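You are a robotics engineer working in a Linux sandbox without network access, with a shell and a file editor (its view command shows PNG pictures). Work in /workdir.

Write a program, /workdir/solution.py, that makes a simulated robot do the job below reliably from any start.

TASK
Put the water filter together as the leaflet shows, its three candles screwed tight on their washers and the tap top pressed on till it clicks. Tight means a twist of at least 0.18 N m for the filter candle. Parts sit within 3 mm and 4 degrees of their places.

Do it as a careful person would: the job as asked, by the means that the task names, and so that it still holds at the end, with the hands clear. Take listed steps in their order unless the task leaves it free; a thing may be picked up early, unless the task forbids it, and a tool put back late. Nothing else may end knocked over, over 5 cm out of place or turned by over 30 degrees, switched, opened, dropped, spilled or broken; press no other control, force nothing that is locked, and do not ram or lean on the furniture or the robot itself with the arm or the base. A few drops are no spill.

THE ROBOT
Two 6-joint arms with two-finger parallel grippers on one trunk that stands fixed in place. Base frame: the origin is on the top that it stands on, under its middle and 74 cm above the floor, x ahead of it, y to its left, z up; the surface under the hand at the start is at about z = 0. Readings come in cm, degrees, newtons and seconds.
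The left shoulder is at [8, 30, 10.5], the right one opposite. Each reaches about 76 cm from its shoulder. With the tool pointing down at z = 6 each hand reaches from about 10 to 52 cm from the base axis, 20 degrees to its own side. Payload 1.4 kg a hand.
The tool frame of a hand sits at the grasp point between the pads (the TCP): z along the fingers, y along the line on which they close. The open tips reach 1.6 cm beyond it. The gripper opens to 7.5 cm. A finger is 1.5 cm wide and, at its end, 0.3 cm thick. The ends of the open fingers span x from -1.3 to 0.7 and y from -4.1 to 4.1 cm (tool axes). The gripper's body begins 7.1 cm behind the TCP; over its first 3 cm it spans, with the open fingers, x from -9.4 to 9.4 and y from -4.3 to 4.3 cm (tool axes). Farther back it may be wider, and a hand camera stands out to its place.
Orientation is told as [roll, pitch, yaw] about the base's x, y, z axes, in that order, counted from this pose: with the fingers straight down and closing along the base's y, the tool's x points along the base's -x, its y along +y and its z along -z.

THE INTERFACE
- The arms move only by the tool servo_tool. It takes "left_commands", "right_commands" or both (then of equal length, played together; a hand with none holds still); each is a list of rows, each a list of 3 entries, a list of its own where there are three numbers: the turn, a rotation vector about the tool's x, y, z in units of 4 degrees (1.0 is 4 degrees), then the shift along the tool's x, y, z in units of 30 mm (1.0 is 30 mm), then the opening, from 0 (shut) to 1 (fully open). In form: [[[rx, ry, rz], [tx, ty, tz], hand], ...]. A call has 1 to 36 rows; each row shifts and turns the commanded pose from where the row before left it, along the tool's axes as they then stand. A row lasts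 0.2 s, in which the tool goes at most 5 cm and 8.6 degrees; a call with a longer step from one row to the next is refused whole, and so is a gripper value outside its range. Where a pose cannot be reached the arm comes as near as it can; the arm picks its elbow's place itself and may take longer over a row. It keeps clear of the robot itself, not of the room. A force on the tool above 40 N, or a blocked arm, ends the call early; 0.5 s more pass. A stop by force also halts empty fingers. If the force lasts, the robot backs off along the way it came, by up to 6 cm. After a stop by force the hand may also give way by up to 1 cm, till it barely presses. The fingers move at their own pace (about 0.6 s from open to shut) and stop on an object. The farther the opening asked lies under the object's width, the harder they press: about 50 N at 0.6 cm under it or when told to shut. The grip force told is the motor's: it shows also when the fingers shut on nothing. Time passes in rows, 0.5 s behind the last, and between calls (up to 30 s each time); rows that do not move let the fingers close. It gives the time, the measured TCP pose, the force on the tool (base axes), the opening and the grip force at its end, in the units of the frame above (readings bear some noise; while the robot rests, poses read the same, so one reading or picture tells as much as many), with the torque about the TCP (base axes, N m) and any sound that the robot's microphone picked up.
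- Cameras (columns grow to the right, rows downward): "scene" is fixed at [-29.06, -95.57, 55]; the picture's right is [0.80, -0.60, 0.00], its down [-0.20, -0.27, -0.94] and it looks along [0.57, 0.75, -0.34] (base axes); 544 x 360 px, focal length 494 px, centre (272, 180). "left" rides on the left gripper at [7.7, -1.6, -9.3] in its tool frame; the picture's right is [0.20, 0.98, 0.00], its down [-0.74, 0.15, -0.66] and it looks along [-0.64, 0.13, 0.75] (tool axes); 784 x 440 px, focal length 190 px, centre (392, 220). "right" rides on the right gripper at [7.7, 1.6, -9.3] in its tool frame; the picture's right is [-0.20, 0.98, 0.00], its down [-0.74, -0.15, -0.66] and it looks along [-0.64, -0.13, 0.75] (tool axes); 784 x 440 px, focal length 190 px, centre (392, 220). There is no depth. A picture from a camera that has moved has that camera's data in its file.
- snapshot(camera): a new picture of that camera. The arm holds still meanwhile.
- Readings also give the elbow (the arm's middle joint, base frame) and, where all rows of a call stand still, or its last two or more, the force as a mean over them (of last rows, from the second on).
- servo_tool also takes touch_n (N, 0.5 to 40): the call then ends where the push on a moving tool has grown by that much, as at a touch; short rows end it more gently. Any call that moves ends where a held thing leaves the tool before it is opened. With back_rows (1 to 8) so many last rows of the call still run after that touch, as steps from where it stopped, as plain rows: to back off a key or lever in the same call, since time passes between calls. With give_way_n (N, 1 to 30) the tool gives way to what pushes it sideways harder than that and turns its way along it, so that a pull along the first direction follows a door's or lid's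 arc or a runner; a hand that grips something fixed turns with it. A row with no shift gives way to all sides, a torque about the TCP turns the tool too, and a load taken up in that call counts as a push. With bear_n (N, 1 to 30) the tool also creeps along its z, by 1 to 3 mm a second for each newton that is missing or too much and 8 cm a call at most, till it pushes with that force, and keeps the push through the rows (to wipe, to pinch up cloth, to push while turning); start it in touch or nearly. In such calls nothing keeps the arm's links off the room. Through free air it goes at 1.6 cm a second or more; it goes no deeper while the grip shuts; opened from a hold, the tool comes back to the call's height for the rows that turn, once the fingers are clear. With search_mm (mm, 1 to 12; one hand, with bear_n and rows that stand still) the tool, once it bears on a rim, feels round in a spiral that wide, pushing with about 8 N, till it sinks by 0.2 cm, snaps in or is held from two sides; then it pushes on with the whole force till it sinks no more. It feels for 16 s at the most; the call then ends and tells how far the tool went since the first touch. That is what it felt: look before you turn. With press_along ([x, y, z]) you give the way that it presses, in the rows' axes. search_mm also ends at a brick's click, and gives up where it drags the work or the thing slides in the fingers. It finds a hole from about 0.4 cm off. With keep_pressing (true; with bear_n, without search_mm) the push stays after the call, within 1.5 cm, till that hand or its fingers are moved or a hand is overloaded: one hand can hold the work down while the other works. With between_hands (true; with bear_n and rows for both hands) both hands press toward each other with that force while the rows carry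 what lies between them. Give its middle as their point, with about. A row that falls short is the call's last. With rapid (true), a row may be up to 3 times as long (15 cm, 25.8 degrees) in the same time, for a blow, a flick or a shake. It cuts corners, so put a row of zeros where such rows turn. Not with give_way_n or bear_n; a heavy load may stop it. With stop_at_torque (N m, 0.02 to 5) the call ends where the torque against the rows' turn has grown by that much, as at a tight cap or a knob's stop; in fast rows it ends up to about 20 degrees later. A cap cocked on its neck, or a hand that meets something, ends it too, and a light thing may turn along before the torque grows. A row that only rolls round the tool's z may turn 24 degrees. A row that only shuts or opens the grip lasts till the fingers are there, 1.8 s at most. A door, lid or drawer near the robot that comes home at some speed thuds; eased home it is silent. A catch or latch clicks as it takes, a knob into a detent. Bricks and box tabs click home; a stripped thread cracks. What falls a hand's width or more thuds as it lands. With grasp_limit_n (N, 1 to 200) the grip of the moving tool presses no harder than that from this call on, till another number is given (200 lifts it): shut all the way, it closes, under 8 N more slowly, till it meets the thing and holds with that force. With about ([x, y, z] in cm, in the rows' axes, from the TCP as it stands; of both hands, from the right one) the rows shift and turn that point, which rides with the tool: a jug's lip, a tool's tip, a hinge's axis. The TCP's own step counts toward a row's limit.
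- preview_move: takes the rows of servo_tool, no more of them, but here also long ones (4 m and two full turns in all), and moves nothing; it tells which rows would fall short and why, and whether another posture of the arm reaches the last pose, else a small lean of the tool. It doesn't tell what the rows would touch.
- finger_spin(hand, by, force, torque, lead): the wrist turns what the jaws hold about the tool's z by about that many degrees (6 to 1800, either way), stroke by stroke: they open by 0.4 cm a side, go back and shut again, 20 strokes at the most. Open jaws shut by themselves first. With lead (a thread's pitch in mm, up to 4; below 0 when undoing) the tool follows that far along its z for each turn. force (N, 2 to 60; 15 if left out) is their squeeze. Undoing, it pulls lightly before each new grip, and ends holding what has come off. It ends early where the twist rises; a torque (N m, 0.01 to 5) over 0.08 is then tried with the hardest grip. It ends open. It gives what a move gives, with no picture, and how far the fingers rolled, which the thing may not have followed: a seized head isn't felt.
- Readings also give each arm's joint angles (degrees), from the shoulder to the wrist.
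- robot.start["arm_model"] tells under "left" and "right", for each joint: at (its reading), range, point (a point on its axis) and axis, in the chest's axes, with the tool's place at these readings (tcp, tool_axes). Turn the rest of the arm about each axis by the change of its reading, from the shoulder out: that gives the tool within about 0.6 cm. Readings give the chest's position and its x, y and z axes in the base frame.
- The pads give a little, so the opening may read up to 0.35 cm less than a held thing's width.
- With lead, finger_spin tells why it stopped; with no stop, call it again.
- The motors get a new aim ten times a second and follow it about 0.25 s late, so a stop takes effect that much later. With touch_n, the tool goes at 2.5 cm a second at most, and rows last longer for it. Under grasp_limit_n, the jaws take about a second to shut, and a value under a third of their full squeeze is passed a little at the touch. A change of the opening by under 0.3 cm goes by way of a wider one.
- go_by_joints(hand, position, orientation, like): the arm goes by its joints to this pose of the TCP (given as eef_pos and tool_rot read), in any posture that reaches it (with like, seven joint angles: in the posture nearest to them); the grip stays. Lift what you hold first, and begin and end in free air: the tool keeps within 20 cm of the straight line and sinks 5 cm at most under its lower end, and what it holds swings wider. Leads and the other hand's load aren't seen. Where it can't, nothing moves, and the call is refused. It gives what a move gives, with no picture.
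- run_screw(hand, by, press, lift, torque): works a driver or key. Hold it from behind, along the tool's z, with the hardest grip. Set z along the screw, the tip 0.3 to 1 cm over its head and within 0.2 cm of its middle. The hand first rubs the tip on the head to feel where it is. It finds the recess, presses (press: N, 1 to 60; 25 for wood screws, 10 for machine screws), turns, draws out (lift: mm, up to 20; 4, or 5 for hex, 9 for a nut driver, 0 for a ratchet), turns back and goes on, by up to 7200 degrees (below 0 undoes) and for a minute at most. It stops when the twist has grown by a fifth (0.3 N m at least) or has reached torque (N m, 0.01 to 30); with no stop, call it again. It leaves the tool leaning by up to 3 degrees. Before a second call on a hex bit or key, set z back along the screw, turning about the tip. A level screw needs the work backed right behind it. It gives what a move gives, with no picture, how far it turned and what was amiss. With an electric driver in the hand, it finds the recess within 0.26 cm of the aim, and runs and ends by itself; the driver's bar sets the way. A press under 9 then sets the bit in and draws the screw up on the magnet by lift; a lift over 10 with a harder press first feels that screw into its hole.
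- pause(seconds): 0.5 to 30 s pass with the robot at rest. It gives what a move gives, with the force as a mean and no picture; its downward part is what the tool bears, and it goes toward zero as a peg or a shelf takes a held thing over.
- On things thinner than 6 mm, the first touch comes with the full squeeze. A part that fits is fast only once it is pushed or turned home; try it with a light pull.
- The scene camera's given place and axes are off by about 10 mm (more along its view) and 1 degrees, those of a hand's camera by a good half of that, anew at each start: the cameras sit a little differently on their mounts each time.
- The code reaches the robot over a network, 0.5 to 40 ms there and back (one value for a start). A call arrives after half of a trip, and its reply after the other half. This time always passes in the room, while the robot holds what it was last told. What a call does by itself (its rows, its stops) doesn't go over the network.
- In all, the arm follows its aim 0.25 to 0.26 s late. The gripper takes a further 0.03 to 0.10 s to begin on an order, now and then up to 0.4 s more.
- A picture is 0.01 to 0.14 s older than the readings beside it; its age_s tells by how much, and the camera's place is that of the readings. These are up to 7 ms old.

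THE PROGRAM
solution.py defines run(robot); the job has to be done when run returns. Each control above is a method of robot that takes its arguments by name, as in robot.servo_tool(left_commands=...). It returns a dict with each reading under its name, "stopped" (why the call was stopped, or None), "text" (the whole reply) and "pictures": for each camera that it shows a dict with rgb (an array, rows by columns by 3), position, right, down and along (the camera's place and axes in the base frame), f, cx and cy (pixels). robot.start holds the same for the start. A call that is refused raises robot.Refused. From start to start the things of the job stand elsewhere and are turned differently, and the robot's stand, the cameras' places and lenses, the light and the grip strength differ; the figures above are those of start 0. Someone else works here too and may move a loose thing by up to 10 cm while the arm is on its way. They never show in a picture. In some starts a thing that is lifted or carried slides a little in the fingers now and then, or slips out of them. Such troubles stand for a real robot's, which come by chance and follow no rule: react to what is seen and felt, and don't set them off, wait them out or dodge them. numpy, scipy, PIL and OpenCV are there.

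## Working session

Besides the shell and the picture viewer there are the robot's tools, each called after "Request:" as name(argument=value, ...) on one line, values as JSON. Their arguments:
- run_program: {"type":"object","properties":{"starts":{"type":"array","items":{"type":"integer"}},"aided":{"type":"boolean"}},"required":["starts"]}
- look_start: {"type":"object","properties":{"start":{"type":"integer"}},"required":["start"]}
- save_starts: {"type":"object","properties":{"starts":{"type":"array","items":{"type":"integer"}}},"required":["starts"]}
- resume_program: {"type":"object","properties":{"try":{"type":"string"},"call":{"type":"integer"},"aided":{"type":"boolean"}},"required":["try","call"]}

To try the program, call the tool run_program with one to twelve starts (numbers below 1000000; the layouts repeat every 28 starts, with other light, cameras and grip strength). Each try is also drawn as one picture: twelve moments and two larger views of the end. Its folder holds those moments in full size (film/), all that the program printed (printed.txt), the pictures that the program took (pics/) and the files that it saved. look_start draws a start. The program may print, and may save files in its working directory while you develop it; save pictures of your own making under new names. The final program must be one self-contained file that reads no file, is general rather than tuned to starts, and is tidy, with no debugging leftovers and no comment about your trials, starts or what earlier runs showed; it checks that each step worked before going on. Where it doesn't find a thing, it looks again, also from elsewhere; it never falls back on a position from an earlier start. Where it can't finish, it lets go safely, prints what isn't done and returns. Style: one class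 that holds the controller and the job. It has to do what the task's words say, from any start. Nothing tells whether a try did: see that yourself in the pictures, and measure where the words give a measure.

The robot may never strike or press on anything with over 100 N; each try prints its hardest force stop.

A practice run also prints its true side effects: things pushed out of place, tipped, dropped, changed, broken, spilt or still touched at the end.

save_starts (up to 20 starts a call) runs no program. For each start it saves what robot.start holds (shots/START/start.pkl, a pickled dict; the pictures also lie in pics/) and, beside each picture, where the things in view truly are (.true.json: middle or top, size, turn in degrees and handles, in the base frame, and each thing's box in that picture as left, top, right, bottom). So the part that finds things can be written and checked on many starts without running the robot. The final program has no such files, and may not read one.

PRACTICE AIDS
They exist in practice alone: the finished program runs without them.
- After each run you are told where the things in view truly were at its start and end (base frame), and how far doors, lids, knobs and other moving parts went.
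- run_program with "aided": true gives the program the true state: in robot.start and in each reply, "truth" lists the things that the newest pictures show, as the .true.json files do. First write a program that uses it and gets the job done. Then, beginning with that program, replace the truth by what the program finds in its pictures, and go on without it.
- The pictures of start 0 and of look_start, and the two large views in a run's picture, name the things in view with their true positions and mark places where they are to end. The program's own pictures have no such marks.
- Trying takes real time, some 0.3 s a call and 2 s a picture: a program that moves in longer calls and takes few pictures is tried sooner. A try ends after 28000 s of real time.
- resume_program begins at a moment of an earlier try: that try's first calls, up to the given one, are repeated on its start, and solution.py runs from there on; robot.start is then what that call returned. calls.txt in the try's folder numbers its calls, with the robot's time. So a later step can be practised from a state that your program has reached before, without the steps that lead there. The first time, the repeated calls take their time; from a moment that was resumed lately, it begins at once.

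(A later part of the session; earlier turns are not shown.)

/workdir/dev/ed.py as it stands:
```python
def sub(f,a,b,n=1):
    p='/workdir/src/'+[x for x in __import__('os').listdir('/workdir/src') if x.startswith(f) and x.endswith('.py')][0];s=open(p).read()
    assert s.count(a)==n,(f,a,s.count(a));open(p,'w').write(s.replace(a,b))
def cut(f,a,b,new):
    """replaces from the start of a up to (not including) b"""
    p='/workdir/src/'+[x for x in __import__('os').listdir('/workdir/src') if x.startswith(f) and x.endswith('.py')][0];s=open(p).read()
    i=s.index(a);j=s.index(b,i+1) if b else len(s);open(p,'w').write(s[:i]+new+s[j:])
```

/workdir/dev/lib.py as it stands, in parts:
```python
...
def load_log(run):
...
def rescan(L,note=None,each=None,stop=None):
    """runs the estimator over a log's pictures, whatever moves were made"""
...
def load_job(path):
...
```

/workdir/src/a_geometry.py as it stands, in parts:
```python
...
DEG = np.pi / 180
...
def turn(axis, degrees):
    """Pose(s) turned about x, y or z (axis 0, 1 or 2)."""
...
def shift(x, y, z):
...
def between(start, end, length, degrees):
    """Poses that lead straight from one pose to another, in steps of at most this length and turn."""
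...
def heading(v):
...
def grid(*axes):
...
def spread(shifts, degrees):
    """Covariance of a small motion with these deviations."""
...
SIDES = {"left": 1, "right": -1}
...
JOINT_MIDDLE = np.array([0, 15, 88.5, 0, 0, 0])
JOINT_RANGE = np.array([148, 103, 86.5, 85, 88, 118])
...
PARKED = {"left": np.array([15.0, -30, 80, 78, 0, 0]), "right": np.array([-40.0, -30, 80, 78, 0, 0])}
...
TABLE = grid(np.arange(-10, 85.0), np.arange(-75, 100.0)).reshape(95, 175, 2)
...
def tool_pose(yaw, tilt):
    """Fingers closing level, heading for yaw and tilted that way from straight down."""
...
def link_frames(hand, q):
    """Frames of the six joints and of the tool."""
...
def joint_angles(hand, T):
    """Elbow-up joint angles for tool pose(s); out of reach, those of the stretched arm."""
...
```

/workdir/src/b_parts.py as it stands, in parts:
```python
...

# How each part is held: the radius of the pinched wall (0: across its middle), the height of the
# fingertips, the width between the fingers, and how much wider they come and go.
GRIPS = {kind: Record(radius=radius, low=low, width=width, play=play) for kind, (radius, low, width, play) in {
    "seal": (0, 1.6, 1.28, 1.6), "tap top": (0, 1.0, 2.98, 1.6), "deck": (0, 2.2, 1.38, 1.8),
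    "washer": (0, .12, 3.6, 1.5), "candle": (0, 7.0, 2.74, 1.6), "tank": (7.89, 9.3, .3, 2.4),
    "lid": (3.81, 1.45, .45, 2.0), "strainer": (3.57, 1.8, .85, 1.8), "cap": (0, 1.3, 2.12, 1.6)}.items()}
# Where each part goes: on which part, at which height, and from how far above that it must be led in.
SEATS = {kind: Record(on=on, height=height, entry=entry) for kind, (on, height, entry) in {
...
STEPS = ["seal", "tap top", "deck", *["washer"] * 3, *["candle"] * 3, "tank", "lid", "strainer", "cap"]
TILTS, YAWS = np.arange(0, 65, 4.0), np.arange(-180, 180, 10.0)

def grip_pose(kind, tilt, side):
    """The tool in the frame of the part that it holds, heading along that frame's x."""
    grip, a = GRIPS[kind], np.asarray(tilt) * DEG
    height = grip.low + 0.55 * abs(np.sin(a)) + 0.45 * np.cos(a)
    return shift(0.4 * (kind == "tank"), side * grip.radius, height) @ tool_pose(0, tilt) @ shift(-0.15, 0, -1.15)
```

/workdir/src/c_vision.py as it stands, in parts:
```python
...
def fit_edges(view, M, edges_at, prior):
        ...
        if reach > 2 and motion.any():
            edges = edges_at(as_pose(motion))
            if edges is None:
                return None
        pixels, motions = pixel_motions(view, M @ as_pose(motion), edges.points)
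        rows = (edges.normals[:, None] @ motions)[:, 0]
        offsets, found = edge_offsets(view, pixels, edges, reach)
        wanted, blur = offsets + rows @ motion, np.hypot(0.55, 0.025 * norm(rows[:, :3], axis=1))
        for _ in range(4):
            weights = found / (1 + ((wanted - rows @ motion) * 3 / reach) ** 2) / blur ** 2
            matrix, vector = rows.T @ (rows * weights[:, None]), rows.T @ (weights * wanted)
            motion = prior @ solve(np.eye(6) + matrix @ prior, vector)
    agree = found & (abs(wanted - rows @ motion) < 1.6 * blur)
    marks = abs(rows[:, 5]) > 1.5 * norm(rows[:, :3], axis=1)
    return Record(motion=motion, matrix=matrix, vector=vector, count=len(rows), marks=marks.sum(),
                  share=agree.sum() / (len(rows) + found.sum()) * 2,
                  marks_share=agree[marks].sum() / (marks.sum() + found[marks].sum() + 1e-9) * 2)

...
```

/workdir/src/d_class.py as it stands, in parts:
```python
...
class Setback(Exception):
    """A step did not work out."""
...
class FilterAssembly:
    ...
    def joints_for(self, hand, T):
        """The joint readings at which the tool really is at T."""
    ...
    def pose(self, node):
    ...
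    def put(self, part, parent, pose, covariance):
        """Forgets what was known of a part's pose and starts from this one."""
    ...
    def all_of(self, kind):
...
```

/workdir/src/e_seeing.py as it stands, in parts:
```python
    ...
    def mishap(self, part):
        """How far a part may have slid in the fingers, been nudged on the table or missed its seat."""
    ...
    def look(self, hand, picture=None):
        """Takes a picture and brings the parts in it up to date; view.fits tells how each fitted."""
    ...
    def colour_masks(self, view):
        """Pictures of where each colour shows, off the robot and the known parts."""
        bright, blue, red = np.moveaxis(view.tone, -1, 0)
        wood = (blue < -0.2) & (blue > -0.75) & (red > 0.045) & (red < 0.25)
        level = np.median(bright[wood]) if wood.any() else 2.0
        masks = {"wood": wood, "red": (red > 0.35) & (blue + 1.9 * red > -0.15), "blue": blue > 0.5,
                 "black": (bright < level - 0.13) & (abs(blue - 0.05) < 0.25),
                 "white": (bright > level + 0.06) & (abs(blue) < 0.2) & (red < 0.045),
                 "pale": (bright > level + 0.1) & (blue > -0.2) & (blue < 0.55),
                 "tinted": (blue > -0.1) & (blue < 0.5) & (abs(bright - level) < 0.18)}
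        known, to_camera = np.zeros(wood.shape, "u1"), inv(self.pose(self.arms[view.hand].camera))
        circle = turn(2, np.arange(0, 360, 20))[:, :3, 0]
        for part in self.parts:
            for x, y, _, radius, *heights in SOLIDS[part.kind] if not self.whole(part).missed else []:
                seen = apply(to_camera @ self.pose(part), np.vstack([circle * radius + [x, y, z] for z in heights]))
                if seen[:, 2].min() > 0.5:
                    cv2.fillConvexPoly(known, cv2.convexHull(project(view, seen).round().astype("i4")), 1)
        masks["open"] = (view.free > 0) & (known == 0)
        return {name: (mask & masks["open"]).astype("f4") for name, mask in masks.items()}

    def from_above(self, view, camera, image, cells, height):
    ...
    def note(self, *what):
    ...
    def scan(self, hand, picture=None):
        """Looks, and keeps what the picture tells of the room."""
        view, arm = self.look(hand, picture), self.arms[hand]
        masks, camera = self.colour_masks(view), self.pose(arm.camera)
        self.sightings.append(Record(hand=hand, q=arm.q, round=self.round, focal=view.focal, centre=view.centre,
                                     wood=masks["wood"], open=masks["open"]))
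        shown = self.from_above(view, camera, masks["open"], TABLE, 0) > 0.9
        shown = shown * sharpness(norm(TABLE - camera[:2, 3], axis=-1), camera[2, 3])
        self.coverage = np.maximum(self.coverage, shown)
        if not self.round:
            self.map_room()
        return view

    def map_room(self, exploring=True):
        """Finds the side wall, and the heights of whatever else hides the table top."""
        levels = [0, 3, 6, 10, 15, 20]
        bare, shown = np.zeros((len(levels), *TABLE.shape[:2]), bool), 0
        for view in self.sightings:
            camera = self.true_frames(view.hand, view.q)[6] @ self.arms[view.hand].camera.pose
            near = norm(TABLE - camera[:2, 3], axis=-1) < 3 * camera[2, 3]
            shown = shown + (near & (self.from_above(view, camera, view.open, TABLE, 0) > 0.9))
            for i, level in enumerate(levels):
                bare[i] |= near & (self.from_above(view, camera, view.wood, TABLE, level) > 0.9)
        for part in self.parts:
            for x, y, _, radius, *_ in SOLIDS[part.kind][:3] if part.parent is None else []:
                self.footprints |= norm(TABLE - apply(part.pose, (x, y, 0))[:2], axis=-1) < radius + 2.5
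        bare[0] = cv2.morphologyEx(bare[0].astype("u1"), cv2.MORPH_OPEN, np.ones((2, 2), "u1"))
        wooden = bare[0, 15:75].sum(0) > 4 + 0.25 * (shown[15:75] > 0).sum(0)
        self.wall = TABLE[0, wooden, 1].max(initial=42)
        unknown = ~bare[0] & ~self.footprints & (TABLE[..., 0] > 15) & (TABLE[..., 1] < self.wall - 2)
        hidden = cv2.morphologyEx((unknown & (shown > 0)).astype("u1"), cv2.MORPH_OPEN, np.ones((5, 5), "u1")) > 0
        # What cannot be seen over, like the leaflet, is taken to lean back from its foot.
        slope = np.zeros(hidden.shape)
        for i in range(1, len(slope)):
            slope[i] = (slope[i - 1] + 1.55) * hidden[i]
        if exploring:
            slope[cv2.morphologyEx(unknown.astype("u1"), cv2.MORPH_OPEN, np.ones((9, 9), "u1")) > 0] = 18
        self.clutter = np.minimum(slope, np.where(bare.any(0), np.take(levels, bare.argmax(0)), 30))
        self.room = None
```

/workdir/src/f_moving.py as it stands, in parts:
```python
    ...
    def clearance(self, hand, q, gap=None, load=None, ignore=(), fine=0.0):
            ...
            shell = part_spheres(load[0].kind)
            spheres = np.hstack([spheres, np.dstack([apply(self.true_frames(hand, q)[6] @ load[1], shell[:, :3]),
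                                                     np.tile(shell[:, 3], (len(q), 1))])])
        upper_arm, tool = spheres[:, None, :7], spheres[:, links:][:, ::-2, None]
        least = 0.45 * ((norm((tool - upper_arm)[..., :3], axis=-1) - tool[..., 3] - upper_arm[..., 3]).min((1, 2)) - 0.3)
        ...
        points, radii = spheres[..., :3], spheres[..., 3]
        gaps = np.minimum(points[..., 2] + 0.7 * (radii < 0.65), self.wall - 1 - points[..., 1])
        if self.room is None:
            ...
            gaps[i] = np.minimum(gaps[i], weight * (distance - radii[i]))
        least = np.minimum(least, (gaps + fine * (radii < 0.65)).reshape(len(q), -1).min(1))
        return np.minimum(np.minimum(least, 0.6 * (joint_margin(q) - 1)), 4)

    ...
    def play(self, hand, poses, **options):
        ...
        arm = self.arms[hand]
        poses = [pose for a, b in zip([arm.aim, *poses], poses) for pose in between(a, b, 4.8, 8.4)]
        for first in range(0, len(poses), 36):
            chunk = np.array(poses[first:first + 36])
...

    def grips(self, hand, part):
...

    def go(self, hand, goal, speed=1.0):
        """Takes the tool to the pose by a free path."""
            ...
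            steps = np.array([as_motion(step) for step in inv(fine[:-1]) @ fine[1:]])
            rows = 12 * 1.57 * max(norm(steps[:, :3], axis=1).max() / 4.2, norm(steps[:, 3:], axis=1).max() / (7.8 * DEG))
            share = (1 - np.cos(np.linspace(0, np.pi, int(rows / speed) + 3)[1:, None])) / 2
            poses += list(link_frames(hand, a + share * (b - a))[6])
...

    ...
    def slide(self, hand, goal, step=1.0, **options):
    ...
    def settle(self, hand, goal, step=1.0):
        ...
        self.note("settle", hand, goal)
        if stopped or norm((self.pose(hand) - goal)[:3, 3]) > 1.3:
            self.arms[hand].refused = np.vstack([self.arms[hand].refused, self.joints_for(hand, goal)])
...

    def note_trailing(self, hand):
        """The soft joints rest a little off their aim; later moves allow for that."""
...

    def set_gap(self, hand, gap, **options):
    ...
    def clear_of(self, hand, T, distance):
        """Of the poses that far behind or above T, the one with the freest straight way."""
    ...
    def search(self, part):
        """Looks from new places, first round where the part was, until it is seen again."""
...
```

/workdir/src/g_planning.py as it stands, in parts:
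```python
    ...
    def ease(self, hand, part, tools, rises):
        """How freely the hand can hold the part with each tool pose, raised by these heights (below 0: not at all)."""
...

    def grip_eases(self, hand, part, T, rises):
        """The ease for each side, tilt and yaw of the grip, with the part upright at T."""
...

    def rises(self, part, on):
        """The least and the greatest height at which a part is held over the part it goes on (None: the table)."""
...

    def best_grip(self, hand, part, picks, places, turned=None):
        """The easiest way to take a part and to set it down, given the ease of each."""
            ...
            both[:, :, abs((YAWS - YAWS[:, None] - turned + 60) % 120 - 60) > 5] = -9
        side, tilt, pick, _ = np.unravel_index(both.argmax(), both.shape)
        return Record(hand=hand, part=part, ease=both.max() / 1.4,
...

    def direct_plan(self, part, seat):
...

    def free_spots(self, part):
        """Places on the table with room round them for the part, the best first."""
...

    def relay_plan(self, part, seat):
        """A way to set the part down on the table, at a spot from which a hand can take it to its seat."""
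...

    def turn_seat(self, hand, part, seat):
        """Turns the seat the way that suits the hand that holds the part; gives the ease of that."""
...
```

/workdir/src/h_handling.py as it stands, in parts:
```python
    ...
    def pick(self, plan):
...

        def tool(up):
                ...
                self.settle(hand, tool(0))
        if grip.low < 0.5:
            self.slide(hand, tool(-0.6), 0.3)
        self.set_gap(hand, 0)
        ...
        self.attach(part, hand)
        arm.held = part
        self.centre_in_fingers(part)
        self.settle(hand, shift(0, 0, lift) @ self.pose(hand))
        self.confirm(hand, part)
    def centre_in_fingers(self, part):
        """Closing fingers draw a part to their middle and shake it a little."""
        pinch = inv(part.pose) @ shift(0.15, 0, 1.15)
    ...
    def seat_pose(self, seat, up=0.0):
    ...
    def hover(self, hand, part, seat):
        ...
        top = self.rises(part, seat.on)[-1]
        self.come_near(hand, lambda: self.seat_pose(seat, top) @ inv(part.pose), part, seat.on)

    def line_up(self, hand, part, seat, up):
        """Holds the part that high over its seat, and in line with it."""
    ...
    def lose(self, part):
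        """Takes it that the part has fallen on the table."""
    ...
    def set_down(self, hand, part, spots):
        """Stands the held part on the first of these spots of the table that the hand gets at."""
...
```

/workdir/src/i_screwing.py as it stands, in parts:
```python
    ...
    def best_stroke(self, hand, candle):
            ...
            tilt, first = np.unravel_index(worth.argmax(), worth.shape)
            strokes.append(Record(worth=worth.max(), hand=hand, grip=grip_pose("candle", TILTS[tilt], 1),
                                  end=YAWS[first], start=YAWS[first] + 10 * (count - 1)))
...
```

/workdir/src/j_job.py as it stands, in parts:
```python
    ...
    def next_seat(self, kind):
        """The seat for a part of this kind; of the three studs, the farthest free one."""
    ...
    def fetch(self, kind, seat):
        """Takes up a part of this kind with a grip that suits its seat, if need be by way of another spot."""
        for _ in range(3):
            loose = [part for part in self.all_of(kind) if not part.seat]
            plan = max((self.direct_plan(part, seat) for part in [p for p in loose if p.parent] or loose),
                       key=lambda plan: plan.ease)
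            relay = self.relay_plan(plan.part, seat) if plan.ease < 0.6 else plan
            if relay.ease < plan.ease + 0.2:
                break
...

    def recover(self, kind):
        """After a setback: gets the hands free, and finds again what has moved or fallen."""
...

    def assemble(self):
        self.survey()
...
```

View /workdir/v/a.png

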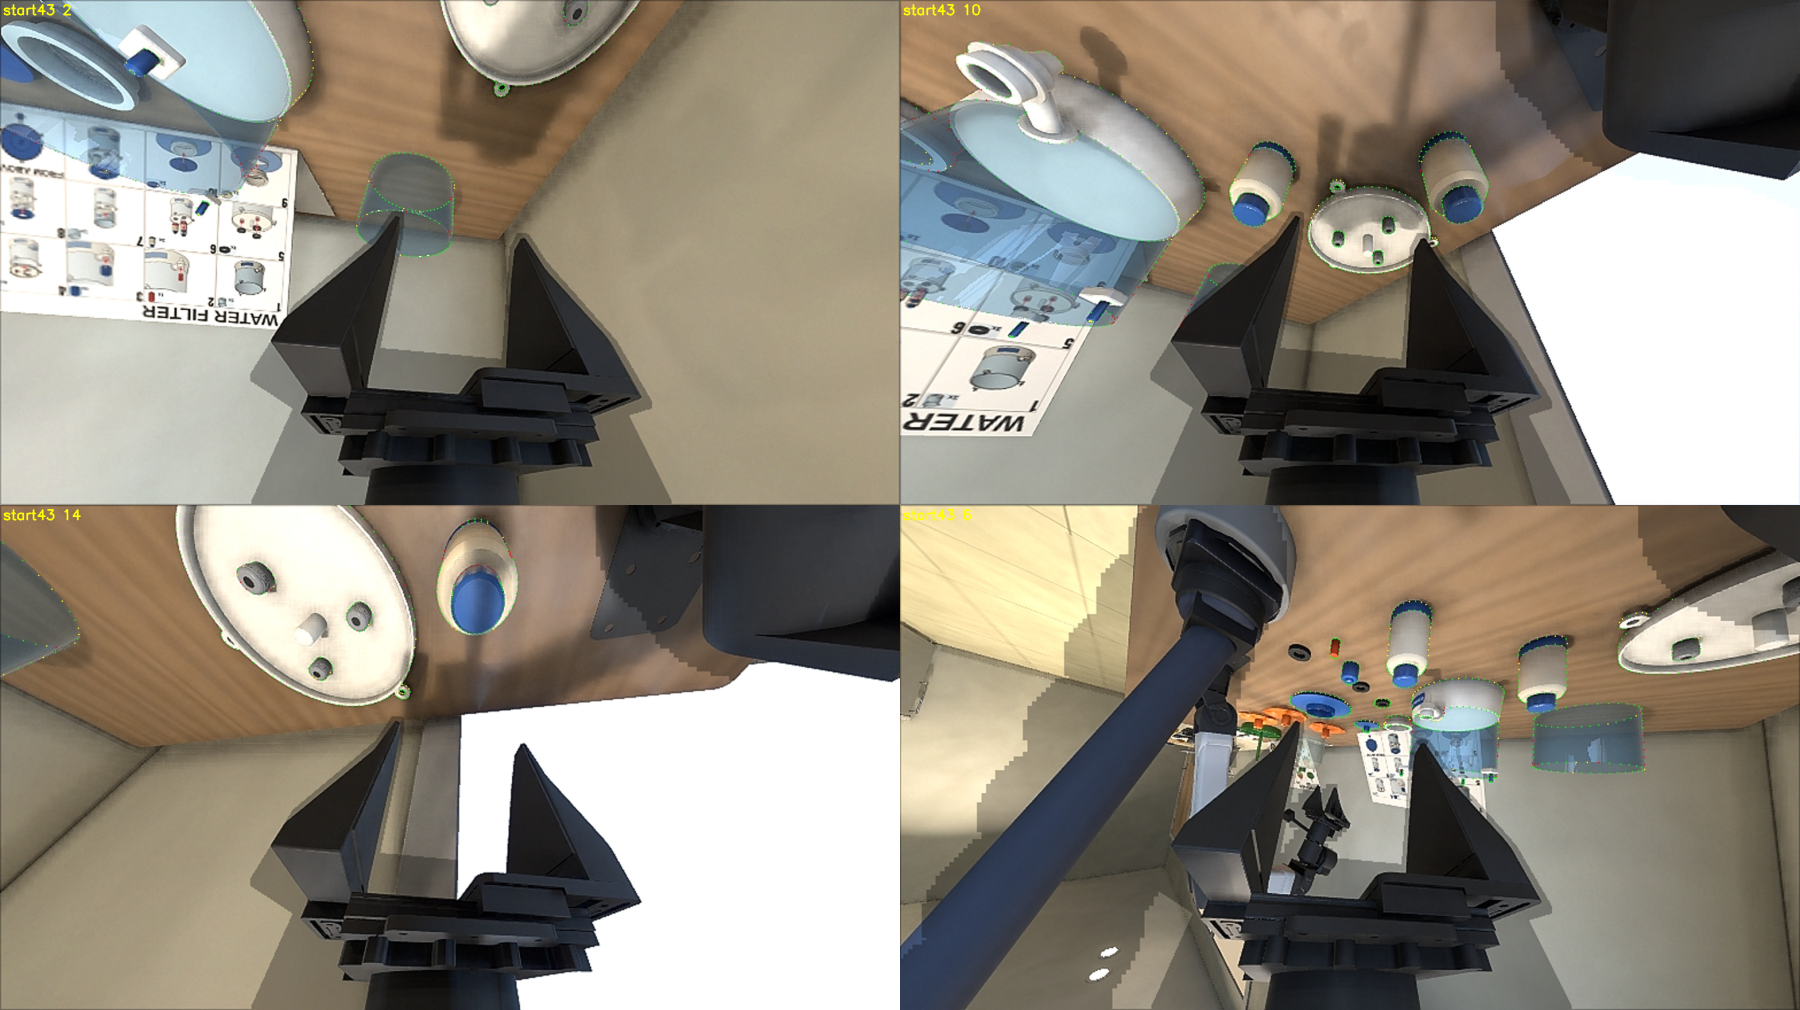

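```bash
cd /workdir/dev; cat > _e.py <<'E'
from ed import *
sub('e','''        level = np.median(bright[wood]) if wood.any() else 2.0
        masks = {"wood": wood, ''','''        level, warmth = (np.median(bright[wood]), np.percentile(red[wood], 70)) if wood.any() else (2.0, 0.14)
        masks = {"wood": wood, "surely wood": wood & (red > 0.62 * warmth),
                 ''')
sub('e','''wood=masks["wood"], open=masks["open"]))''','''wood=masks["wood"], surely=masks["surely wood"], open=masks["open"]))''')
sub('e','''        bare, shown = np.zeros((len(levels), *TABLE.shape[:2]), bool), 0
''','''        bare, shown, votes = np.zeros((len(levels), *TABLE.shape[:2]), bool), 0, 0
''')
sub('e','''            for i, level in enumerate(levels):
''','''            votes = votes + near * self.from_above(view, camera, view.surely - 0.5 * view.open, TABLE, 0)
            for i, level in enumerate(levels):
''')
cut('e','''        wooden = bare[0, 15:75]''','''        unknown = ~bare''','''        beside = TABLE[0, :, 1] >= 40
        self.wall = 40 + votes[15:75, beside].sum(0).cumsum().argmax()
''')
sub('f','''        poses = [pose for a, b in zip([arm.aim, *poses], poses) for pose in between(a, b, 4.8, 8.4)]
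''','''        q = joint_angles(hand, np.array(poses)) - JOINT_MIDDLE
        poses = link_frames(hand, JOINT_MIDDLE + np.clip(q, -JOINT_RANGE - 1, JOINT_RANGE + 1))[6]
        poses = [pose for a, b in zip([arm.aim, *poses], poses) for pose in between(a, b, 4.8, 8.4)]
''')
sub('f','''    def go(self, hand, goal, speed=1.0):''','''    def go(self, hand, goal):''')
sub('f','''max(norm(steps[:, :3], axis=1).max() / 4.2, norm(steps[:, 3:], axis=1).max() / (7.8 * DEG))''','''max(norm(steps[:, :3], axis=1).max() / 3, norm(steps[:, 3:], axis=1).max() / (6.5 * DEG))''')
sub('f','int(rows / speed) + 3','int(rows) + 3')
E
python3 _e.py; cd ..; cat > dev/t16.py <<'E'
from lib import *
from multiprocessing import Pool
def one(f):
    run=f.split('/')[1];L=load_log(run)
    stop=int([l for l in open(f'runs/{run}/notes.txt') if l.startswith('checkpoint 0')][0].split()[-1])+1
    walls=[]
    job=rescan(L,each=lambda j,v,n:walls.append(int(j.wall)),stop=min(stop,18))
    m=[t for n,k,r in L[:30] for t in r.get('truth',[]) if 'mould' in t['name'] and t['yaw']==-55]
    return run,np.array(walls)-round(m[0]['centre'][1]+91.3)
if __name__=='__main__':
    cv2.setNumThreads(1)
    for r in Pool(2).imap(one,sorted(glob.glob('runs/02[123]*/ck_0.pkl'))): print(*r)
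E
time OMP_NUM_THREADS=1 python3 dev/t16.py
```

```text
021_start0 [-1 -1 -1 -1 -1 -1 -1 -1 -1 -1]
021_start1 [-3 -3  0 -1 -1 -1 -1 -1 -1 -1]
021_start2 [-1 -1 -1 -1 -1 -1 -1 -1 -1 -1]
021_start3 [-4 -4 -2 -2 -1 -1 -1 -1 -1 -1]
021_start4 [-1 -1 -1 -1 -1 -1 -1 -1 -1 -1]
021_start5 [-1 -1 -1 -2 -1 -1 -1 -1 -1 -1]
022_start10 [-1 -1  0  0  0  0  0  0  0  0]
022_start11 [-1 -1 -1 -1 -1 -1 -1 -1 -1 -1]
022_start6 [-2 -2 -1 -1 -1 -1 -1 -1 -1 -1]
022_start7 [-1 -2 -1 -1 -1 -1 -1 -1 -1 -1]
022_start8 [-1 -1  0  0  0  0  0 -1 -1 -1]
022_start9 [-1 -1 -1  0  0  0  0  0  0  0]
023_start34 [-1 -1 -1 -1 -1 -1 -1 -2 -2 -2]
023_start35 [-1 -1 -1 -1 -1 -1 -1 -1 -1 -1]
023_start38 [-1 -1  0  0  0  0  0  0  0  0]
023_start39 [-1 -1 -1 -1  0  0  0  0  0  0]
023_start40 [-1 -1 -1 -1 -1 -1 -1 -1 -1 -1]
023_start42 [-1 -1 -1 -1 -1 -2 -2 -2 -2 -2]
023_start43 [-1 -1  0  0  0  0  0  0  0  0]
023_start45 [-22 -22  -1  -1  -1  -1  -1  -1  -1  -1]
023_start46 [-18 -18  -2  -2  -2  -1  -2  -2  -2  -2]
023_start48 [-1 -1  0  0 -1 -1 -1 -1 -1 -1]
023_start49 [-1 -1  0  0 -1 -1 -1 -1 -1 -1]
023_start50 [-1 -1 -1 -1 -1  0  0 -1  0  0]
real	0m55.311s
user	1m47.124s
sys	0m1.112s
```

```bash
cd /workdir/dev; cat > _e.py <<'E'
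from ed import *
sub('f','self.wall - 1 - points[..., 1])','self.wall - 1.5 - points[..., 1])')
sub('f','''        least = np.minimum(least, (gaps + fine * (radii < 0.65)).reshape(len(q), -1).min(1))
''','''        gaps += (radii < 0.65) * np.clip(3 * gaps + 0.5, 0, fine)
        least = np.minimum(least, gaps.reshape(len(q), -1).min(1))
''')
E
python3 _e.py; cd ..; cat > dev/plans.py <<'E'
from lib import *
from multiprocessing import Pool
def one(f):
    job=load_job(f);job.table=(job.clutter==0).astype('f4');out=[];t=time.time()
    if len(job.parts)<14: return f,['incomplete']
    job.wall=min(job.wall,job.pose(job.all_of('base')[0])[1,3]+48)
    for h in SIDES: job.arms[h].q=PARKED[h];job.arms[h].refused=np.zeros((0,6))
    for kind in STEPS:
        seat=job.next_seat(kind)
        plan=max((job.direct_plan(p,seat) for p in job.all_of(kind) if not p.seat),key=lambda p:p.ease)
        part=plan.part
        if plan.ease<1.0:
            picks=[job.grip_eases(h,part,job.pose(part),job.rises(part,None)).max() for h in SIDES]
            places=[job.grip_eases(h,part,job.seat_pose(seat),job.rises(part,seat.on)).max() for h in SIDES]
            out.append(f'{kind} {job.pose(part)[:2,3].round(0)} {plan.hand[0]} {plan.ease:.1f} pick {np.round(picks,1)} place {np.round(places,1)}')
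        job.put(part,seat.on,seat.pose,spread(.05,.2));part.seat=seat
    return f,out+[f'{time.time()-t:.0f}s']
if __name__=='__main__':
    fs={int(f.split('start')[1].split('/')[0])%28:f for f in sorted(glob.glob('runs/0[2-9][0-9]*/ck_0.pkl')) if f>'runs/021' and '023_start43' not in f}
    for f,o in Pool(2).imap(one,[fs[k] for k in sorted(fs) if len(sys.argv)<2 or str(k) in sys.argv[1:]]): print(int(f.split('start')[1].split('/')[0])%28,f[5:-9],' | '.join(o))
E
OMP_NUM_THREADS=1 python3 dev/plans.py
```

```text
0 021_start0 cap [ 46. -24.] l 0.7 pick [0.6 2. ] place [1.7 1.6] | 3s
1 021_start1 tap top [18. 32.] l 0.9 pick [1.3 0.7] place [ 1.8 -1. ] | 2s
2 021_start2 3s
3 021_start3 3s
4 021_start4 2s
5 021_start5 cap [ 46. -24.] l 0.7 pick [0.6 2. ] place [1.7 1.6] | 3s
6 023_start34 washer [ 32. -12.] r 1.0 pick [0.4 0.9] place [1.7 1.7] | washer [24.  3.] l 0.3 pick [ 0.1 -1. ] place [1.8 1.8] | cap [ 46. -27.] r 0.8 pick [-1.  2.] place [1.7 1.7] | 3s
7 023_start35 tap top [55. 11.] l 0.4 pick [ 0.2 -1. ] place [1.8 1.7] | cap [ 47. -25.] r -0.6 pick [-1.  2.] place [1.7 1.6] | 3s
8 022_start8 strainer [ 50. -12.] l 1.0 pick [0.8 2. ] place [1.7 1.6] | cap [ 49. -27.] r -0.6 pick [-1.  2.] place [1.7 1.6] | 3s
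9 022_start9 strainer [ 49. -14.] l 1.0 pick [0.8 2. ] place [1.7 1.6] | cap [ 46. -24.] r -0.6 pick [-1.  2.] place [1.7 1.6] | 3s
10 023_start38 seal [54. -2.] r 0.3 pick [-1.  0.] place [1.8 1.8] | strainer [ 48. -17.] l 0.9 pick [0.8 2. ] place [1.7 1.7] | cap [ 49. -30.] r -0.6 pick [-1.  2.] place [1.7 1.7] | 3s
11 023_start39 strainer [ 52. -17.] r 0.4 pick [-1.  2.] place [1.7 1.7] | cap [ 50. -29.] r -0.6 pick [-1.  2.] place [1.7 1.7] | 3s
12 023_start40 washer [17. 25.] l 0.5 pick [0.9 0.5] place [1.8 1.7] | strainer [ 51. -11.] l 0.8 pick [1.3 2. ] place [1.7 1.6] | cap [ 49. -24.] r -0.6 pick [-1.  2.] place [1.7 1.6] | 3s
14 023_start42 candle [15. 33.] r 0.5 pick [0.5 0.3] place [1.8 1.8] | cap [ 50. -23.] r -0.6 pick [-1.  2.] place [1.7 1.6] | 3s
17 023_start45 washer [15. 25.] l -0.6 pick [0.2 0.5] place [ 1.8 -1. ] | 2s
18 023_start46 seal [54. 22.] l 0.6 pick [ 0.4 -1. ] place [1.8 1.8] | candle [19. 30.] l 0.8 pick [1.6 1.6] place [ 1.8 -1. ] | 2s
20 023_start48 cap [ 48. -25.] r -0.6 pick [-1.  2.] place [1.7 1.6] | 2s
21 023_start49 3s
22 023_start50 washer [6. 6.] l 0.9 pick [0.8 0.3] place [1.8 1.7] | 3s
```

```bash
cd /workdir; grep -h plan runs/022_start7/notes.txt | tail -4; grep -h plan runs/022_start6/notes.txt | tail -4; cat > dev/t17.py <<'E'
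from lib import *
for run,kind in [('023_start38','seal'),('023_start46','seal'),('023_start35','tap top'),('023_start39','seal'),('023_start48','seal'),('023_start48','tap top')]:
    job=load_job(f'runs/{run}/ck_0.pkl');part=job.all_of(kind)[0]
    for h in SIDES: job.arms[h].q=PARKED[h]
    for h in SIDES:
        o=[]
        for roll in (-25,-18,-10,0,10,18,25):
            tilts,yaws=grid(TILTS,YAWS).T
            G=grip_pose(kind,tilts,1);P=shift(0,0,GRIPS[kind].low+.6)
            tools=shift(*job.pose(part)[:3,3])@turn(2,yaws)@P@turn(0,roll)@inv(P)@G
            e=job.ease(h,part,tools,[0,4]);i=e.argmax();o.append(f'{roll}: {e[i]:.1f} t{tilts[i]:.0f} y{yaws[i]:.0f}')
        print(run,kind,h,' | '.join(o))
E
python3 dev/t17.py
```

```text
489 plan lid [ 29.8 -25.3   0. ] left 1.76 tilt 44 yaw -70 
509 plan strainer [40.1 -9.4  0. ] left 1.58 tilt 48 yaw -40 
530 plan cap [ 46.9 -25.    0. ] right 0.75 tilt 12 yaw 10 [ 26. -24.]
552 plan cap [ 26. -24.  -0.] left 0.75 tilt 52 yaw -70 
504 plan lid [ 29.9 -25.6   0. ] left 1.76 tilt 44 yaw -70 
523 plan strainer [ 49.  -10.3   0. ] left 1.08 tilt 52 yaw -10 
555 plan cap [ 46.6 -26.6  -0. ] right 0.75 tilt 12 yaw 0 [ 26. -24.]
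577 plan cap [ 26.1 -24.    0. ] left 0.75 tilt 52 yaw -70 
023_start38 seal left -25: 0.6 t52 y-70 | -18: 0.4 t56 y-80 | -10: -1.0 t0 y-180 | 0: -1.0 t0 y-180 | 10: -1.0 t0 y-180 | 18: -1.0 t0 y-180 | 25: -1.0 t0 y-180
023_start38 seal right -25: -1.0 t0 y-180 | -18: -1.0 t0 y-180 | -10: 0.1 t52 y100 | 0: 0.0 t44 y90 | 10: 0.6 t40 y70 | 18: 1.2 t40 y60 | 25: 1.6 t32 y40
023_start46 seal left -25: 1.7 t24 y-30 | -18: 1.8 t28 y-40 | -10: 1.6 t44 y-60 | 0: 0.4 t48 y-60 | 10: -1.0 t0 y-180 | 18: -1.0 t0 y-180 | 25: -1.0 t0 y-180
023_start46 seal right -25: -1.0 t0 y-180 | -18: -1.0 t0 y-180 | -10: -1.0 t0 y-180 | 0: -1.0 t0 y-180 | 10: -1.0 t0 y-180 | 18: -1.0 t0 y-180 | 25: -1.0 t0 y-180
023_start35 tap top left -25: -1.0 t0 y-180 | -18: -1.0 t0 y-180 | -10: -1.0 t0 y-180 | 0: 0.2 t28 y-80 | 10: -1.0 t0 y-180 | 18: -1.0 t0 y-180 | 25: -1.0 t0 y-180
023_start35 tap top right -25: -1.0 t0 y-180 | -18: -1.0 t0 y-180 | -10: -1.0 t0 y-180 | 0: -1.0 t0 y-180 | 10: -1.0 t0 y-180 | 18: -1.0 t0 y-180 | 25: -1.0 t0 y-180
023_start39 seal left -25: -1.0 t0 y-180 | -18: -1.0 t0 y-180 | -10: -1.0 t0 y-180 | 0: -1.0 t0 y-180 | 10: -1.0 t0 y-180 | 18: -1.0 t0 y-180 | 25: -1.0 t0 y-180
023_start39 seal right -25: 0.2 t40 y120 | -18: 0.2 t44 y110 | -10: 0.1 t40 y100 | 0: 1.0 t40 y80 | 10: 1.7 t36 y50 | 18: 1.8 t32 y40 | 25: 1.8 t32 y30
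023_start48 seal left -25: 1.1 t40 y30 | -18: 1.4 t16 y100 | -10: 1.3 t44 y-10 | 0: 1.9 t28 y-10 | 10: 2.0 t8 y-10 | 18: 2.0 t8 y-10 | 25: 1.9 t8 y-10
023_start48 seal right -25: -1.0 t0 y-180 | -18: -1.0 t0 y-180 | -10: -1.0 t0 y-180 | 0: -1.0 t0 y-180 | 10: -1.0 t0 y-180 | 18: -1.0 t0 y-180 | 25: -1.0 t0 y-180
023_start48 tap top left -25: 1.9 t20 y-20 | -18: 2.0 t4 y-10 | -10: 2.0 t8 y-20 | 0: 1.6 t40 y-80 | 10: 1.5 t44 y-80 | 18: 1.5 t40 y-90 | 25: 1.4 t36 y-100
023_start48 tap top right -25: -1.0 t0 y-180 | -18: -1.0 t0 y-180 | -10: -1.0 t0 y-180 | 0: -1.0 t0 y-180 | 10: -1.0 t0 y-180 | 18: -1.0 t0 y-180 | 25: -1.0 t0 y-180
```

```bash
cd /workdir/dev; cat > _e.py <<'E'
from ed import *
cut('b','# How each part is held','# Where each part goes','''# How each part is held: the radius of the pinched wall (0: across its middle), the height of the fingertips,
# the width between the fingers, how much wider they come and go, and how far they may lean sideways to get at it.
GRIPS = {kind: Record(radius=radius, low=low, width=width, play=play, roll=roll)
         for kind, (radius, low, width, play, roll) in {
             "seal": (0, 1.6, 1.28, 1.6, 20), "tap top": (0, 1.0, 2.98, 1.6, 14), "deck": (0, 2.2, 1.38, 1.8, 0),
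             "washer": (0, .12, 3.6, 1.5, 0), "candle": (0, 7.0, 2.74, 1.6, 6), "tank": (7.89, 9.3, .3, 2.4, 0),
             "lid": (3.81, 1.45, .45, 2.0, 0), "strainer": (3.57, 1.8, .85, 1.8, 0), "cap": (0, 1.3, 2.12, 1.6, 0)}.items()}
''')
cut('b','def grip_pose',None,'''def grip_pose(kind, tilt, side=1, roll=0):
    """The tool in the frame of the part that it holds, heading along that frame's x."""
    grip, a = GRIPS[kind], np.asarray(tilt) * DEG
    pinch = shift(0.4 * (kind == "tank"), side * grip.radius, grip.low + 0.55 * abs(np.sin(a)) + 0.45 * np.cos(a))
    return pinch @ turn(0, roll) @ tool_pose(0, tilt) @ shift(-0.15, 0, -1.15)


def stances(kind, leaning):
    """The sides and rolls with which a part can be held, the plainest first."""
    grip = GRIPS[kind]
    rolls = np.array([0, -0.5, 0.5, -1, 1]) * grip.roll if leaning and grip.roll else [0]
    return grid([1, -1] if grip.radius else [1], rolls)
''')
cut('g','    def grip_eases','    def rises','''    def grip_eases(self, hand, part, T, rises, leaning=False):
        """The ease for each stance, tilt and yaw of the grip, with the part upright at T."""
        ways = stances(part.kind, leaning)
        way, tilts, yaws = grid(np.arange(len(ways)), TILTS, YAWS).T
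        sides, rolls = ways[way.astype(int)].T
        tools = shift(*T[:3, 3]) @ turn(2, yaws) @ grip_pose(part.kind, tilts, sides, rolls)
        return (self.ease(hand, part, tools, rises) * (1 - abs(rolls) / 60)).reshape(-1, len(TILTS), len(YAWS))

    def pick_eases(self, hand, part):
        return self.grip_eases(hand, part, self.pose(part), self.rises(part, part.parent), not part.parent)

''')
cut('g','''        side, tilt, pick, _ = np''','''    def free_spots''','''        way, tilt, pick, _ = np.unravel_index(both.argmax(), both.shape)
        side, roll = stances(part.kind, True)[way]
        grip, square = (turn(2, YAWS[pick]) @ grip_pose(part.kind, TILTS[tilt], side, r) for r in (roll, 0))
        return Record(hand=hand, part=part, ease=min(both.max() / 1.4, picks[way, tilt, pick] + 0.2), grip=grip, square=square)

    def direct_plan(self, part, seat):
        T, U = self.pose(part), self.seat_pose(seat)
        turned = heading(U[:2, 0]) - heading(T[:2, 0]) if part.kind == "deck" else None
        plans = [self.best_grip(hand, part, self.pick_eases(hand, part),
                                self.grip_eases(hand, part, U, self.rises(part, seat.on)), turned) for hand in SIDES]
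        return max(plans, key=lambda plan: plan.ease + 0.3 * (plan.hand == "left" and plan.ease > 0.6))

''')
cut('g','''    def relay_plan''','''    def turn_seat''','''    def supposing(self, part, spot, question):
        """The answer to the question if the part stood at this spot of the table."""
        before, (part.parent, part.pose) = (part.parent, part.pose), (None, shift(*spot, 0))
        answer = question()
        part.parent, part.pose = before
        return answer

    def relay_plan(self, part, worth):
        """A way to stand the part at another spot, for which the function tells how much that is worth."""
        picks, best = {hand: self.pick_eases(hand, part) for hand in SIDES}, Record(ease=-9)
        hands = [hand for hand in SIDES if picks[hand].max() > 0]
        for spot in self.free_spots(part)[:60] if hands else []:
            plan = max((self.best_grip(hand, part, picks[hand], self.grip_eases(
                hand, part, shift(*spot, 0), self.rises(part, None))) for hand in hands), key=lambda plan: plan.ease)
            if plan.ease > best.ease + 0.05:
                plan.ease, plan.spot = min(plan.ease, self.supposing(part, spot, worth)), spot
                best = max(best, plan, key=lambda plan: plan.ease)
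            if best.ease > 1.2:
                break
        return best

    def easing_move(self, part, seat):
        """The best move that makes a part easier to fit: of the part itself, or of another that is in the way."""
        def access():
            return max(self.pick_eases(hand, part).max() for hand in SIDES)
        moves, now = [self.relay_plan(part, lambda: self.direct_plan(part, seat).ease)], access()
        for other in self.parts if now < 0.8 else []:
            if (other is not part and not other.parent and other.kind != "base"
                    and self.supposing(other, (-99, 0), access) > now + 0.4):
                moves.append(self.relay_plan(other, access))
        return max(moves, key=lambda move: move.ease)

''')
sub('j','''            relay = self.relay_plan(plan.part, seat) if plan.ease < 0.6 else plan
''','''            relay = self.easing_move(plan.part, seat) if plan.ease < 0.7 else plan
''')
sub('j','for _ in range(3):\n            loose','for _ in range(4):\n            loose')
sub('i','grip_pose("candle", TILTS[tilt], 1)','grip_pose("candle", TILTS[tilt])')
# picking
sub('h','''        if grip.low < 0.5:
''','''        self.insist_on_arrival(hand, tool(0), 0.4)
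        if grip.low < 0.5:
''')
sub('h','''        arm.held = part
        self.centre_in_fingers(part)
''','''        arm.held, part.pose = part, inv(plan.square) @ plan.grip @ part.pose
        self.centre_in_fingers(part)
        part.gripped = part.pose
''')
sub('h','''Closing fingers draw a part to their middle and shake it a little.''','''Closing fingers draw a part to their middle, and shake it a little.''')
cut('f','''        if stopped or norm((self.pose(hand) - goal)[:3, 3]) > 1.3:''','''    def note_trailing''','''        self.insist_on_arrival(hand, goal, 0 if stopped else 1.3)
        self.note_trailing(hand)

    def insist_on_arrival(self, hand, goal, within):
        """A pose that the hand is kept from is shunned from then on."""
        arm = self.arms[hand]
        if norm((self.pose(hand) - goal)[:3, 3]) > within:
            arm.refused, arm.trim = np.vstack([arm.refused, self.joints_for(hand, goal)]), np.zeros(6)
            raise Setback("the %s hand was held up" % hand)

''')
sub('h','''@ inv(part.pose), part, seat.on)

    def line_up''','''@ inv(part.pose), seat.on and part, seat.on)

    def line_up''')
cut('j','    def recover','    def assemble','''    def recover(self, kind, afresh):
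        """After a setback: gets the hands free, and finds again what has moved or fallen."""
        for hand, arm in self.arms.items():
            if arm.held and not self.grips(hand, arm.held):
                self.lose(arm.held)
                arm.held = None
            elif arm.held and arm.held.missed:
                self.put(arm.held, hand, arm.held.gripped, self.mishap(arm.held))
            if not arm.held and not arm.gap:
                self.set_gap(hand, self.reply[hand + "_finger_gap"] + 1.5)
            if abs(arm.q - PARKED[hand]).max() > 4:
                self.slide(hand, self.clear_of(hand, self.pose(hand), 4))
                self.look(hand)
            if arm.held and (afresh or arm.held.kind != kind):
                self.set_down(hand, arm.held, self.free_spots(arm.held))
        for part in self.all_of("base") + self.all_of(kind):
            if part.missed and not part.parent:
                self.search(part)

    def persist(self, kind, step, *arguments):
        """Does a step, and after a setback tries it anew."""
        for attempt in range(10):
            try:
                if attempt:
                    self.recover(kind, attempt % 3 == 0)
                return step(*arguments)
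            except Setback as setback:
                self.note("setback", setback)
                trouble = setback
        raise trouble

''')
E
python3 _e.py; cd ..; sed -i 's/picks=\[job.grip_eases(h,part,job.pose(part),job.rises(part,None)).max() for h in SIDES\]/picks=[job.pick_eases(h,part).max() for h in SIDES];mv=job.easing_move(part,seat) if plan.ease<.7 else None/; s/place {np.round(places,1)}.)/place {np.round(places,1)}'"'"'+(f" MOVE {mv.part.kind} {mv.hand[0]} {mv.spot} {mv.ease:.1f}" if mv and mv.ease>-9 else ""))/' dev/plans.py; OMP_NUM_THREADS=1 python3 dev/plans.py
```

```text
0 021_start0 cap [ 46. -24.] l 0.7 pick [0.6 2. ] place [1.7 1.6] | 5s
1 021_start1 tap top [18. 32.] l 0.9 pick [1.3 0.9] place [ 1.8 -1. ] | 3s
2 021_start2 5s
3 021_start3 4s
4 021_start4 4s
5 021_start5 cap [ 46. -24.] l 0.7 pick [0.6 2. ] place [1.7 1.6] | 4s
6 023_start34 washer [ 32. -12.] r 1.0 pick [0.4 0.9] place [1.7 1.7] | washer [24.  3.] l 0.3 pick [ 0.1 -1. ] place [1.8 1.8] MOVE washer l [23. -9.] 0.1 | cap [ 46. -27.] r 0.8 pick [-1.  2.] place [1.7 1.7] | 8s
7 023_start35 tap top [55. 11.] l 0.4 pick [ 0.2 -0.8] place [1.8 1.7] MOVE tank l [56. 27.] 1.3 | cap [ 47. -25.] r -0.6 pick [-1.  2.] place [1.7 1.6] MOVE cap r [ 26. -24.] 0.7 | 17s
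8 022_start8 strainer [ 50. -12.] l 1.0 pick [0.8 2. ] place [1.7 1.6] | cap [ 49. -27.] r -0.6 pick [-1.  2.] place [1.7 1.6] MOVE cap r [41. 24.] 0.7 | 12s
9 022_start9 strainer [ 49. -14.] l 1.0 pick [0.8 2. ] place [1.7 1.6] | cap [ 46. -24.] r -0.6 pick [-1.  2.] place [1.7 1.6] MOVE cap r [ 26. -24.] 0.7 | 12s
10 023_start38 seal [54. -2.] r 1.0 pick [0.2 0.9] place [1.8 1.8] | strainer [ 48. -17.] l 0.9 pick [0.8 2. ] place [1.7 1.7] | cap [ 49. -30.] r -0.6 pick [-1.  2.] place [1.7 1.7] MOVE cap r [ 41. -24.] -0.6 | 12s
11 023_start39 strainer [ 52. -17.] r 0.4 pick [-1.  2.] place [1.7 1.7] MOVE strainer r [ 32. -21.] 1.0 | cap [ 50. -29.] r -0.6 pick [-1.  2.] place [1.7 1.7] MOVE cap r [ 41. -24.] -0.6 | 21s
12 023_start40 washer [17. 25.] l 0.5 pick [0.9 0.5] place [1.8 1.7] MOVE washer l [41. 24.] 1.0 | strainer [ 51. -11.] l 0.8 pick [1.3 2. ] place [1.7 1.6] | cap [ 49. -24.] r -0.6 pick [-1.  2.] place [1.7 1.6] MOVE cap r [ 32. -15.] -0.6 | 17s
14 023_start42 candle [15. 33.] r 0.6 pick [0.5 0.5] place [1.8 1.8] MOVE candle l [38. 39.] 0.7 | cap [ 50. -23.] r -0.6 pick [-1.  2.] place [1.7 1.6] MOVE cap r [41. 24.] 0.7 | 15s
17 023_start45 washer [15. 25.] r -0.8 pick [0.2 0.5] place [ 1.8 -1. ] MOVE washer r [35.  3.] 0.7 | 7s
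18 023_start46 candle [19. 30.] l 0.9 pick [1.6 1.6] place [ 1.8 -1. ] | 4s
20 023_start48 cap [ 48. -25.] r -0.6 pick [-1.  2.] place [1.7 1.6] MOVE cap r [ 26. -24.] 0.7 | 12s
21 023_start49 4s
22 023_start50 washer [6. 6.] l 0.9 pick [0.8 0.3] place [1.8 1.7] | 4s
```

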